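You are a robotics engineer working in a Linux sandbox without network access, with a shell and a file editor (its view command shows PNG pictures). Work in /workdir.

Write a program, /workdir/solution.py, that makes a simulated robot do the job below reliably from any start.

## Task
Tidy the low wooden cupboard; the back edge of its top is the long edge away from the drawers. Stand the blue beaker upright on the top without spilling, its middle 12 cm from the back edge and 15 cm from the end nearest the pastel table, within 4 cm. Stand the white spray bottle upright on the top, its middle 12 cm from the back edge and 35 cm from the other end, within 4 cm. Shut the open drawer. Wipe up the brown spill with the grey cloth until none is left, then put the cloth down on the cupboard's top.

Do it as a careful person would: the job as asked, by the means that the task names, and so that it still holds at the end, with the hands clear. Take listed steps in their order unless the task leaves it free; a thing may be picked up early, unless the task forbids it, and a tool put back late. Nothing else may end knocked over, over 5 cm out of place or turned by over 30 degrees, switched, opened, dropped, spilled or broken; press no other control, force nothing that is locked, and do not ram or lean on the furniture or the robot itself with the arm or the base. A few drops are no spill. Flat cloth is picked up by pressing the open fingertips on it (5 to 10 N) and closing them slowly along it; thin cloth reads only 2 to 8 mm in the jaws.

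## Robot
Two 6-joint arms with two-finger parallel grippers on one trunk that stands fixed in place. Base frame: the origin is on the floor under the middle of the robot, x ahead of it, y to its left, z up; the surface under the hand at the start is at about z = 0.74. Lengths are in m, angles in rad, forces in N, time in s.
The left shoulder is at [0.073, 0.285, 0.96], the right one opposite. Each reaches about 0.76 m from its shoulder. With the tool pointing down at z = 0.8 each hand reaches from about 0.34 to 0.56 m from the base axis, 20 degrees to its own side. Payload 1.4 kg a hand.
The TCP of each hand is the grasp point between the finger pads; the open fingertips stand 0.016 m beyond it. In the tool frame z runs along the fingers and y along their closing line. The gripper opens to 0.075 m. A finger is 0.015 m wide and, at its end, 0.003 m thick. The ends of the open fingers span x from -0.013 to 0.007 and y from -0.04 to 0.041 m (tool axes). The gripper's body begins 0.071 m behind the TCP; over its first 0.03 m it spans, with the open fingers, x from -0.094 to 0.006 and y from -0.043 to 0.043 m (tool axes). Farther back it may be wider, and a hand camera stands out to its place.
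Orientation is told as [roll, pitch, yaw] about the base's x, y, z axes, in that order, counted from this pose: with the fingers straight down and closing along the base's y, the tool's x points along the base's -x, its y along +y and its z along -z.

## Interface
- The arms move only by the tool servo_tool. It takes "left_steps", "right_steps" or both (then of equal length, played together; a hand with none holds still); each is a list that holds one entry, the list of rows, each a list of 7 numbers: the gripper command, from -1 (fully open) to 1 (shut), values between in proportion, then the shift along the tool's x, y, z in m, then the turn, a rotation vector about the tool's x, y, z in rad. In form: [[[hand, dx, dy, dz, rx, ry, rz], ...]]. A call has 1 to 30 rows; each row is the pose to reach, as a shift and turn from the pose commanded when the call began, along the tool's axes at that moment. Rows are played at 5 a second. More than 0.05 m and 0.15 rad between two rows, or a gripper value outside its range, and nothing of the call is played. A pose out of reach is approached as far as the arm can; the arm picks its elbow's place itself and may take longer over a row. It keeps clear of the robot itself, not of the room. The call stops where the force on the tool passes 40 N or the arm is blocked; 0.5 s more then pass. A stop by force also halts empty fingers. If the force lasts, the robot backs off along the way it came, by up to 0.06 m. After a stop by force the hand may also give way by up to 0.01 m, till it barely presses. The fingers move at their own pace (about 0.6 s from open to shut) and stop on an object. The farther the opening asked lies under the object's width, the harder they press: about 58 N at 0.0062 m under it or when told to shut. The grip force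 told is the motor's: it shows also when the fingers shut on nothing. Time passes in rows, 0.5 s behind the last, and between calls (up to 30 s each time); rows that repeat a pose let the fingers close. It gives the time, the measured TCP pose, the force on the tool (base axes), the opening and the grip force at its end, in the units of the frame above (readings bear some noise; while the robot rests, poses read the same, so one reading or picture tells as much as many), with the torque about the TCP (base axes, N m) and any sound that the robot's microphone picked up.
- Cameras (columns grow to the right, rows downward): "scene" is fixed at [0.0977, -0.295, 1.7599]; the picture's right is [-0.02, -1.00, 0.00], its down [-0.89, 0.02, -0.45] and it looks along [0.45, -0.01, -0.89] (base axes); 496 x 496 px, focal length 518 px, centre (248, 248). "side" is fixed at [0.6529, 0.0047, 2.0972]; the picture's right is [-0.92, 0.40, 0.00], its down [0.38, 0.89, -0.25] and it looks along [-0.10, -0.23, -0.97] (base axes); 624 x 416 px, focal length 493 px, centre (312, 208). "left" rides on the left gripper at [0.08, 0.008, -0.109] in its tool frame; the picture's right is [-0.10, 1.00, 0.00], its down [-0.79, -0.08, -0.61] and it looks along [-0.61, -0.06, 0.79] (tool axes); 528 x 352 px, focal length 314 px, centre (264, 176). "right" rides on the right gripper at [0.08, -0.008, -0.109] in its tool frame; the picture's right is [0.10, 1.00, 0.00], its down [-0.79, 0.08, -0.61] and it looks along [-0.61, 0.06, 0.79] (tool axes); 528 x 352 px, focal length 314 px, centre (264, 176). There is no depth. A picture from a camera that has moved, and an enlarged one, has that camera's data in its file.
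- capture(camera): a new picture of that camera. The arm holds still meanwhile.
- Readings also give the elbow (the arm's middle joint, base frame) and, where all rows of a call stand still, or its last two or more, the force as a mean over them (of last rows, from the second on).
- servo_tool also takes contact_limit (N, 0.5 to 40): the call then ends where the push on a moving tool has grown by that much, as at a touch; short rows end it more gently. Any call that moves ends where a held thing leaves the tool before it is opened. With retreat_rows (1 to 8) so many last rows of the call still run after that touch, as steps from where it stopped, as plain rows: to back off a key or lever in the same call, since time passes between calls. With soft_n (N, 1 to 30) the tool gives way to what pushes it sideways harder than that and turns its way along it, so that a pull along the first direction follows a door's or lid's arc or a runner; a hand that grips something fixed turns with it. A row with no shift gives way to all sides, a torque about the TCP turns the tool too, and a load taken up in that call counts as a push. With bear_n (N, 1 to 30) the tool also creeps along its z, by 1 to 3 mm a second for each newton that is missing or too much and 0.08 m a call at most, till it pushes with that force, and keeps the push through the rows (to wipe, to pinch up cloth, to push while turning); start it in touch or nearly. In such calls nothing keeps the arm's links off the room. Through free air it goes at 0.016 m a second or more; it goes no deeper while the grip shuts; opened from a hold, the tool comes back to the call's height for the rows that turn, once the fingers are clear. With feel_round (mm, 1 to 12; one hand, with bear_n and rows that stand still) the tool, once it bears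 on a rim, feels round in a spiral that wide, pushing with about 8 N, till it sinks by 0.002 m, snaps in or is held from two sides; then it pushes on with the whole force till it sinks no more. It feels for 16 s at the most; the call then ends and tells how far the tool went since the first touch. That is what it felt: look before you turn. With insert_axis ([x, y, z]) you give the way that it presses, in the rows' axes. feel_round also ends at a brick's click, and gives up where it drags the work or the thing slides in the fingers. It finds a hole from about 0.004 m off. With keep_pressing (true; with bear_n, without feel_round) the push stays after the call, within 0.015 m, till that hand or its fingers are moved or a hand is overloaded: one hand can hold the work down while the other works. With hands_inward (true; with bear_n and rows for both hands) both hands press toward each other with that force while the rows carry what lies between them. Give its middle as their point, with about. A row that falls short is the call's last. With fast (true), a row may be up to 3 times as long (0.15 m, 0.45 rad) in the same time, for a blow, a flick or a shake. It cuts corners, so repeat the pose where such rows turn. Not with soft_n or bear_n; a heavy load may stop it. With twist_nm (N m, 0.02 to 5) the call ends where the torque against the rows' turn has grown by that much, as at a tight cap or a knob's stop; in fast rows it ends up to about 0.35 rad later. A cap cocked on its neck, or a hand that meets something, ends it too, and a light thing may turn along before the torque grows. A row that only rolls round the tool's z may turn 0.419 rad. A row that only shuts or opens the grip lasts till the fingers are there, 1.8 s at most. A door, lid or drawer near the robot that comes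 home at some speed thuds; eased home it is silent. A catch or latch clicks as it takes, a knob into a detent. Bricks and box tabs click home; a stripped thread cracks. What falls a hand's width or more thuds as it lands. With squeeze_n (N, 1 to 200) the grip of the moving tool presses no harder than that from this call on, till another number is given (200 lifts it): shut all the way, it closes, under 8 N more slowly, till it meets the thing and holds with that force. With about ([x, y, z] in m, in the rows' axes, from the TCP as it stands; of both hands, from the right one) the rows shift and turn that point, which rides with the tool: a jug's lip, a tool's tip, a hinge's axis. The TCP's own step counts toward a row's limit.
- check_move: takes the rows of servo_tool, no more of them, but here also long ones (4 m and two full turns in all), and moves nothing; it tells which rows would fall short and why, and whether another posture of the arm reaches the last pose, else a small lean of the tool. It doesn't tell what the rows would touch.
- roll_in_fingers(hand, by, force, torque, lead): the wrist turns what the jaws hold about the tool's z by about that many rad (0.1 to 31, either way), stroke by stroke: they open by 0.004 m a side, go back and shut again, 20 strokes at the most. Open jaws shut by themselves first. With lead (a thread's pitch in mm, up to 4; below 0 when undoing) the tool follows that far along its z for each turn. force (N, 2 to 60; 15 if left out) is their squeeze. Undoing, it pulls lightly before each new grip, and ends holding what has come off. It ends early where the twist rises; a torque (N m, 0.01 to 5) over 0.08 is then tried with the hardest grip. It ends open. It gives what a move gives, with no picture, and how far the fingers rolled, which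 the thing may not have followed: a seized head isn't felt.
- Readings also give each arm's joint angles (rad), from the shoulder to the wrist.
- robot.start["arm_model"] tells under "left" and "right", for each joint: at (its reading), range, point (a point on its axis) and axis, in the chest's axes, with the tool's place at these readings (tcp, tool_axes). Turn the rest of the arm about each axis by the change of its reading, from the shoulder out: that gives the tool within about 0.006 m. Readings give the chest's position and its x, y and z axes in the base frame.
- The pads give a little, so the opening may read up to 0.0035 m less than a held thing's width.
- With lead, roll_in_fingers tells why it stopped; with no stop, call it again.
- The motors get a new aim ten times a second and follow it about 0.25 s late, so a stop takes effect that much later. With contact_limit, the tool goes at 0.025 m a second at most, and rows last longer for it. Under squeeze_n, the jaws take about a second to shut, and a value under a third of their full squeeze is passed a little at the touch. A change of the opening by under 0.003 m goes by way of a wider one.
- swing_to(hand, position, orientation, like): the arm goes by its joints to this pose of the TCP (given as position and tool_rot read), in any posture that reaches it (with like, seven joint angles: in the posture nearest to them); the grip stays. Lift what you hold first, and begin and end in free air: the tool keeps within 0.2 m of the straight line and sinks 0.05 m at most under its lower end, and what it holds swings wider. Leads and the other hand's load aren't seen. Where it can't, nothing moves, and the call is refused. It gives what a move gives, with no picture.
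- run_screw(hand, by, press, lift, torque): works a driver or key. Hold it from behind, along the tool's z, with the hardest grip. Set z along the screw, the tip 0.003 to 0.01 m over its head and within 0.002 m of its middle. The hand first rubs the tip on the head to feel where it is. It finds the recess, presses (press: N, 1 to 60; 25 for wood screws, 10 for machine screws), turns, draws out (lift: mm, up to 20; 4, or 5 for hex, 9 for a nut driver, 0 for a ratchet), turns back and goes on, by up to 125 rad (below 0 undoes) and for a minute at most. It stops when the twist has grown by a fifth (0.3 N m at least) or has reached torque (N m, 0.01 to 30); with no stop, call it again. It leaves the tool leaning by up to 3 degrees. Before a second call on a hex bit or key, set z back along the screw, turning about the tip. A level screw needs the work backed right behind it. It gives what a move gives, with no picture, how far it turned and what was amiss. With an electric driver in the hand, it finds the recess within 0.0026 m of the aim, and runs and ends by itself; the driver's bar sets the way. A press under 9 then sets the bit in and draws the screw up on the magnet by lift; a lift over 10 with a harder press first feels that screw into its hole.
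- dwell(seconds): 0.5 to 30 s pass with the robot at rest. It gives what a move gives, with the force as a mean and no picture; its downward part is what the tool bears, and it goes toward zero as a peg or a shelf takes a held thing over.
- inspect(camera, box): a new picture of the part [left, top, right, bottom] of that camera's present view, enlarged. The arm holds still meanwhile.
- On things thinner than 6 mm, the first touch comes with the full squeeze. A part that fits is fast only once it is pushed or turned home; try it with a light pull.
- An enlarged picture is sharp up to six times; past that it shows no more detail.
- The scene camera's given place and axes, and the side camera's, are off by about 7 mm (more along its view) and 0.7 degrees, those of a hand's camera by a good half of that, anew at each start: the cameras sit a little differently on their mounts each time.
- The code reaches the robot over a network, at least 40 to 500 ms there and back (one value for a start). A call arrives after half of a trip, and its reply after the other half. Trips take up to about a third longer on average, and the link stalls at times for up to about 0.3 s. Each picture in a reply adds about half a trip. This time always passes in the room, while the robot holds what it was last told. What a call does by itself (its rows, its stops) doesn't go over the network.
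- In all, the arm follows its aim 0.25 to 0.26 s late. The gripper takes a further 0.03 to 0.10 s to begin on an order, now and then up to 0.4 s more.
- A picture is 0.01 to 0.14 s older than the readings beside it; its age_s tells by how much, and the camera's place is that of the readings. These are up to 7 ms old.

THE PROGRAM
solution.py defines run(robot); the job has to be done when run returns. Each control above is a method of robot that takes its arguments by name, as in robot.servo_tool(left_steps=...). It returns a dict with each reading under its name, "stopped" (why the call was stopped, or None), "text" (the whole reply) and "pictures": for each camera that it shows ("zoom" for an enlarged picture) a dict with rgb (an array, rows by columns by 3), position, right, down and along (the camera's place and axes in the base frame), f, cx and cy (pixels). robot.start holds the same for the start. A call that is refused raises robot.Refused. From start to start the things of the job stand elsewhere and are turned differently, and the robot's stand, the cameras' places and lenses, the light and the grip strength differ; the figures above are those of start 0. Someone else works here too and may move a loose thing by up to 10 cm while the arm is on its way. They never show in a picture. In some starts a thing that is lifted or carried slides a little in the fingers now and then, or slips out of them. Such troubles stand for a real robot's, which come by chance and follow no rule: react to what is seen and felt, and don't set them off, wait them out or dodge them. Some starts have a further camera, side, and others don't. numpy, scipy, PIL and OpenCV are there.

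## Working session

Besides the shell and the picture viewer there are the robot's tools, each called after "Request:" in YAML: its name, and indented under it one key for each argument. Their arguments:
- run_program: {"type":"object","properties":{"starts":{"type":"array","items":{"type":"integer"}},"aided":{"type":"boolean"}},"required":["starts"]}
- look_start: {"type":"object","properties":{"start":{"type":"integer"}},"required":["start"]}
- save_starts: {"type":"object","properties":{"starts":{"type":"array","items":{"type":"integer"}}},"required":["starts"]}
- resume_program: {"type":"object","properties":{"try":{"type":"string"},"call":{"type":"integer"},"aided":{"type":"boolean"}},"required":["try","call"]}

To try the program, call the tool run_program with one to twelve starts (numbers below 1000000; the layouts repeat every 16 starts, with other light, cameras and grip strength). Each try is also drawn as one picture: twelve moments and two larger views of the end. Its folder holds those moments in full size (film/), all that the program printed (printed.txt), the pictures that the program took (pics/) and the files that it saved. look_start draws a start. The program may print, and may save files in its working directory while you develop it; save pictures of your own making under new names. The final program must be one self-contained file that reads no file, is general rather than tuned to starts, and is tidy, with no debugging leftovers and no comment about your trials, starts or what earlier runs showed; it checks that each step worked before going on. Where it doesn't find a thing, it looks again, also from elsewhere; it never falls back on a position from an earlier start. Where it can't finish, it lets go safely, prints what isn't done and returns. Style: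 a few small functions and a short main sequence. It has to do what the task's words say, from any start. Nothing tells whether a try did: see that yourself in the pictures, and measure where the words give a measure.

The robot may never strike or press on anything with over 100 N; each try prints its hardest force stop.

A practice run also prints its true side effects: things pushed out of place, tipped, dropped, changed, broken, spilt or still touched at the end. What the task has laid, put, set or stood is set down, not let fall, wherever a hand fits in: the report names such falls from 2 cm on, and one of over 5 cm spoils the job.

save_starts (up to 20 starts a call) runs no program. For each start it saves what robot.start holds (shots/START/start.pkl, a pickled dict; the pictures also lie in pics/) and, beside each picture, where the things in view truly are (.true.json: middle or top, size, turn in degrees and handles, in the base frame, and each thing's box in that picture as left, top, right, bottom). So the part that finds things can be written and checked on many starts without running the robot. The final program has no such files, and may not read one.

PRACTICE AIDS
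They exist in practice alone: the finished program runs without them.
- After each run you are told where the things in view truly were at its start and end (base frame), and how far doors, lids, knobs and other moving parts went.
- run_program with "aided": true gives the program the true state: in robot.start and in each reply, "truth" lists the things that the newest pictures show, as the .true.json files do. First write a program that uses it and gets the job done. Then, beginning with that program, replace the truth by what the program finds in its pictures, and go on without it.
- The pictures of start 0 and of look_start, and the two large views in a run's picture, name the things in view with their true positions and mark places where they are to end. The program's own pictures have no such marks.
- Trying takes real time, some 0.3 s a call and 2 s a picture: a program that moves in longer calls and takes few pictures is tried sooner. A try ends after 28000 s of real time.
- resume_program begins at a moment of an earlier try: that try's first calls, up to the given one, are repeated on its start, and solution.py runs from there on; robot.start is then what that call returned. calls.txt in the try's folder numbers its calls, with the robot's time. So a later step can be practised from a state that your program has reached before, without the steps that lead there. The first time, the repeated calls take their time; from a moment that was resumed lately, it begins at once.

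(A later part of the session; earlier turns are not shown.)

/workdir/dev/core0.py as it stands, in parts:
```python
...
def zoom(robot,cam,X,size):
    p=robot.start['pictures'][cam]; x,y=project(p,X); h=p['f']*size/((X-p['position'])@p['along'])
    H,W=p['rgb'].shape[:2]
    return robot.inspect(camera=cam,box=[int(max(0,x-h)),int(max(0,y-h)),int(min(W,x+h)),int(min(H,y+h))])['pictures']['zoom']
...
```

View /workdir/dev/v.png

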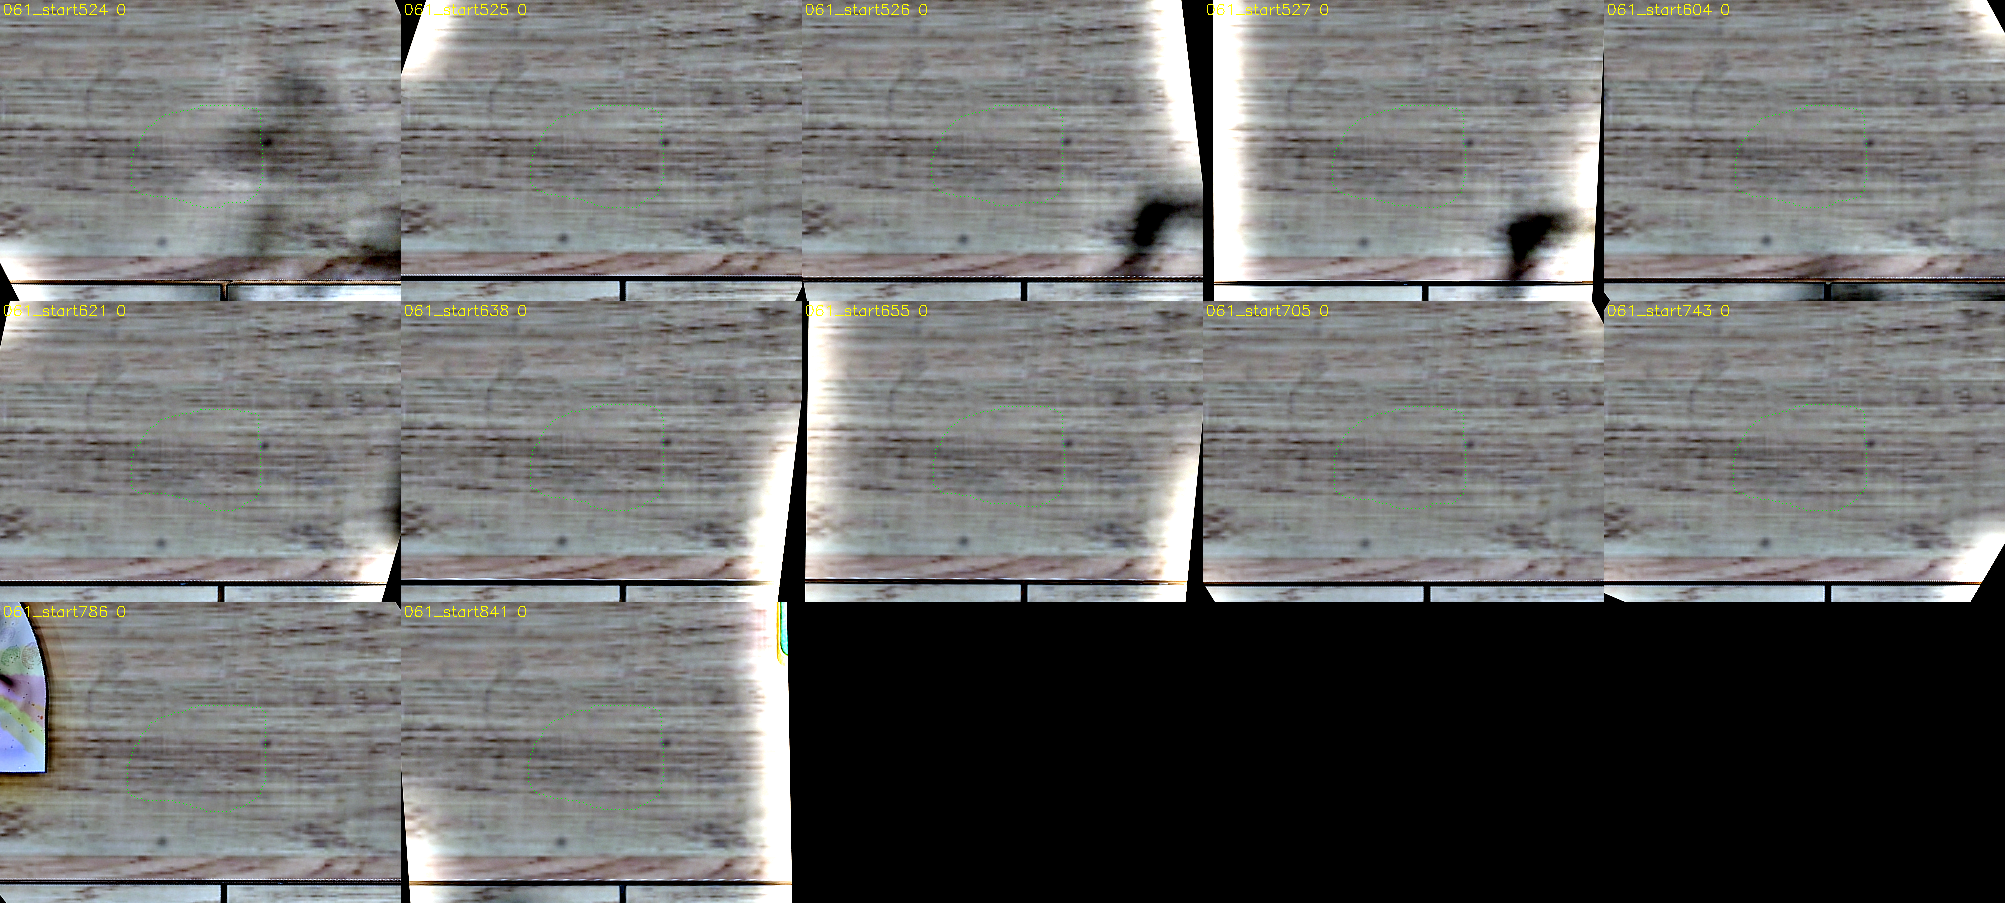

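View /workdir/runs/061_start604/film.png

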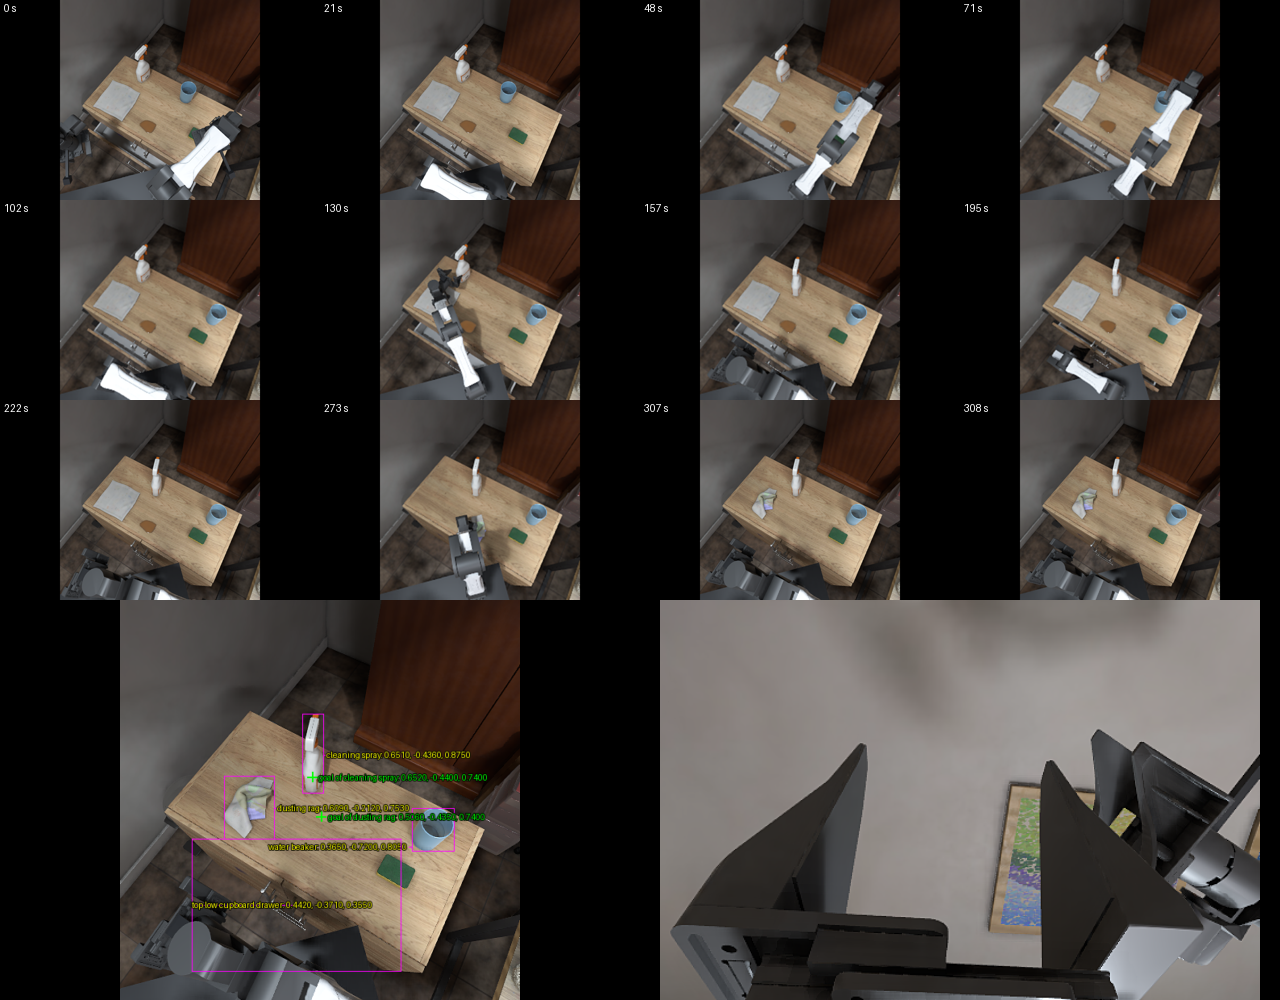

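View /workdir/runs/061_start524/film.png

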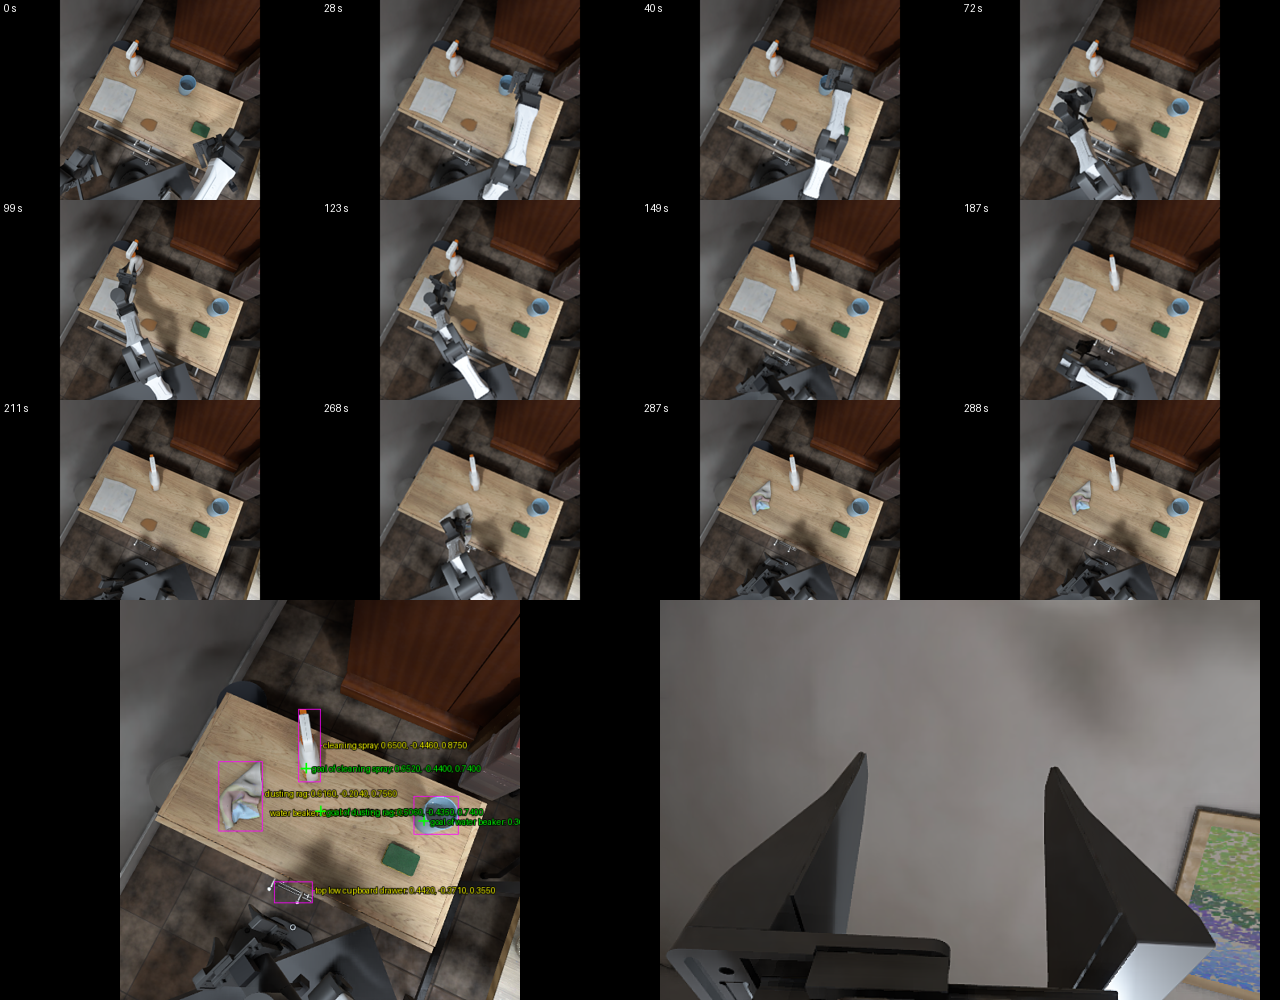

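```bash
cd /workdir/dev; python - <<'E'
import glob,cv2,numpy as np
rows=[]
for s in (526,527):
    f=f'/workdir/runs/061_start{s}/pics/'
    z=glob.glob(f+'*zoom.png')[0]; sc=sorted(glob.glob(f+'*scene.png'))
    rows.append(np.hstack([cv2.resize(cv2.imread(p),(520,480)) for p in ([q for q in sc if q<z][-5],sc[-1],z)]))
cv2.imwrite('v.png',np.vstack(rows))
E
cmp ../solution.py final_060.py && echo same
```

```text
same
```

View /workdir/dev/v.png

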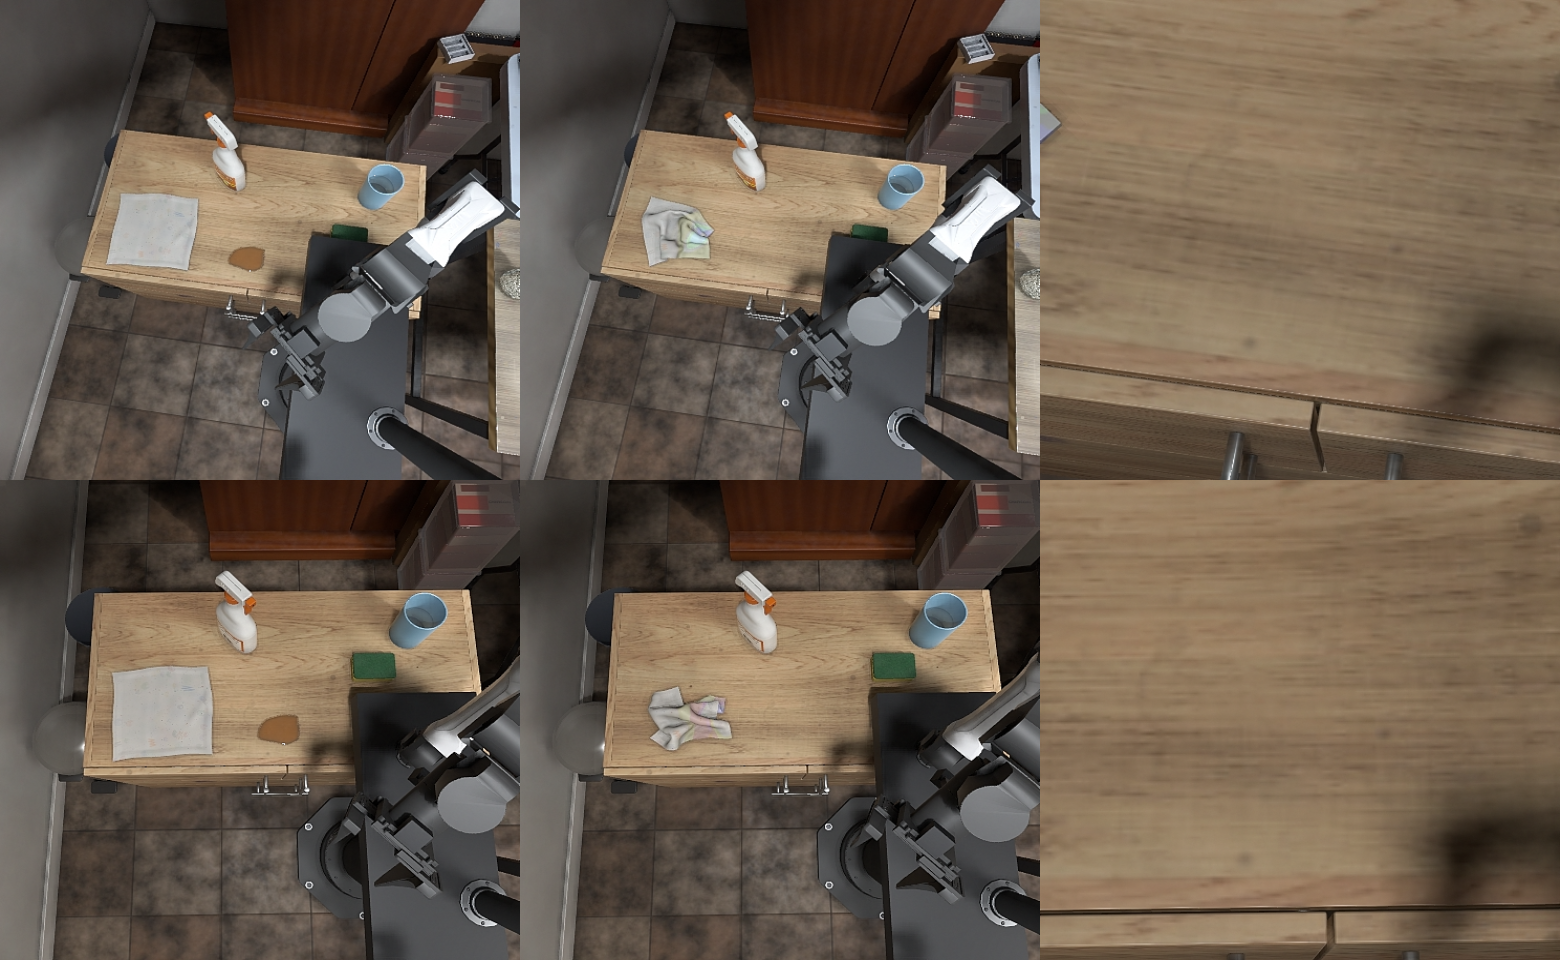

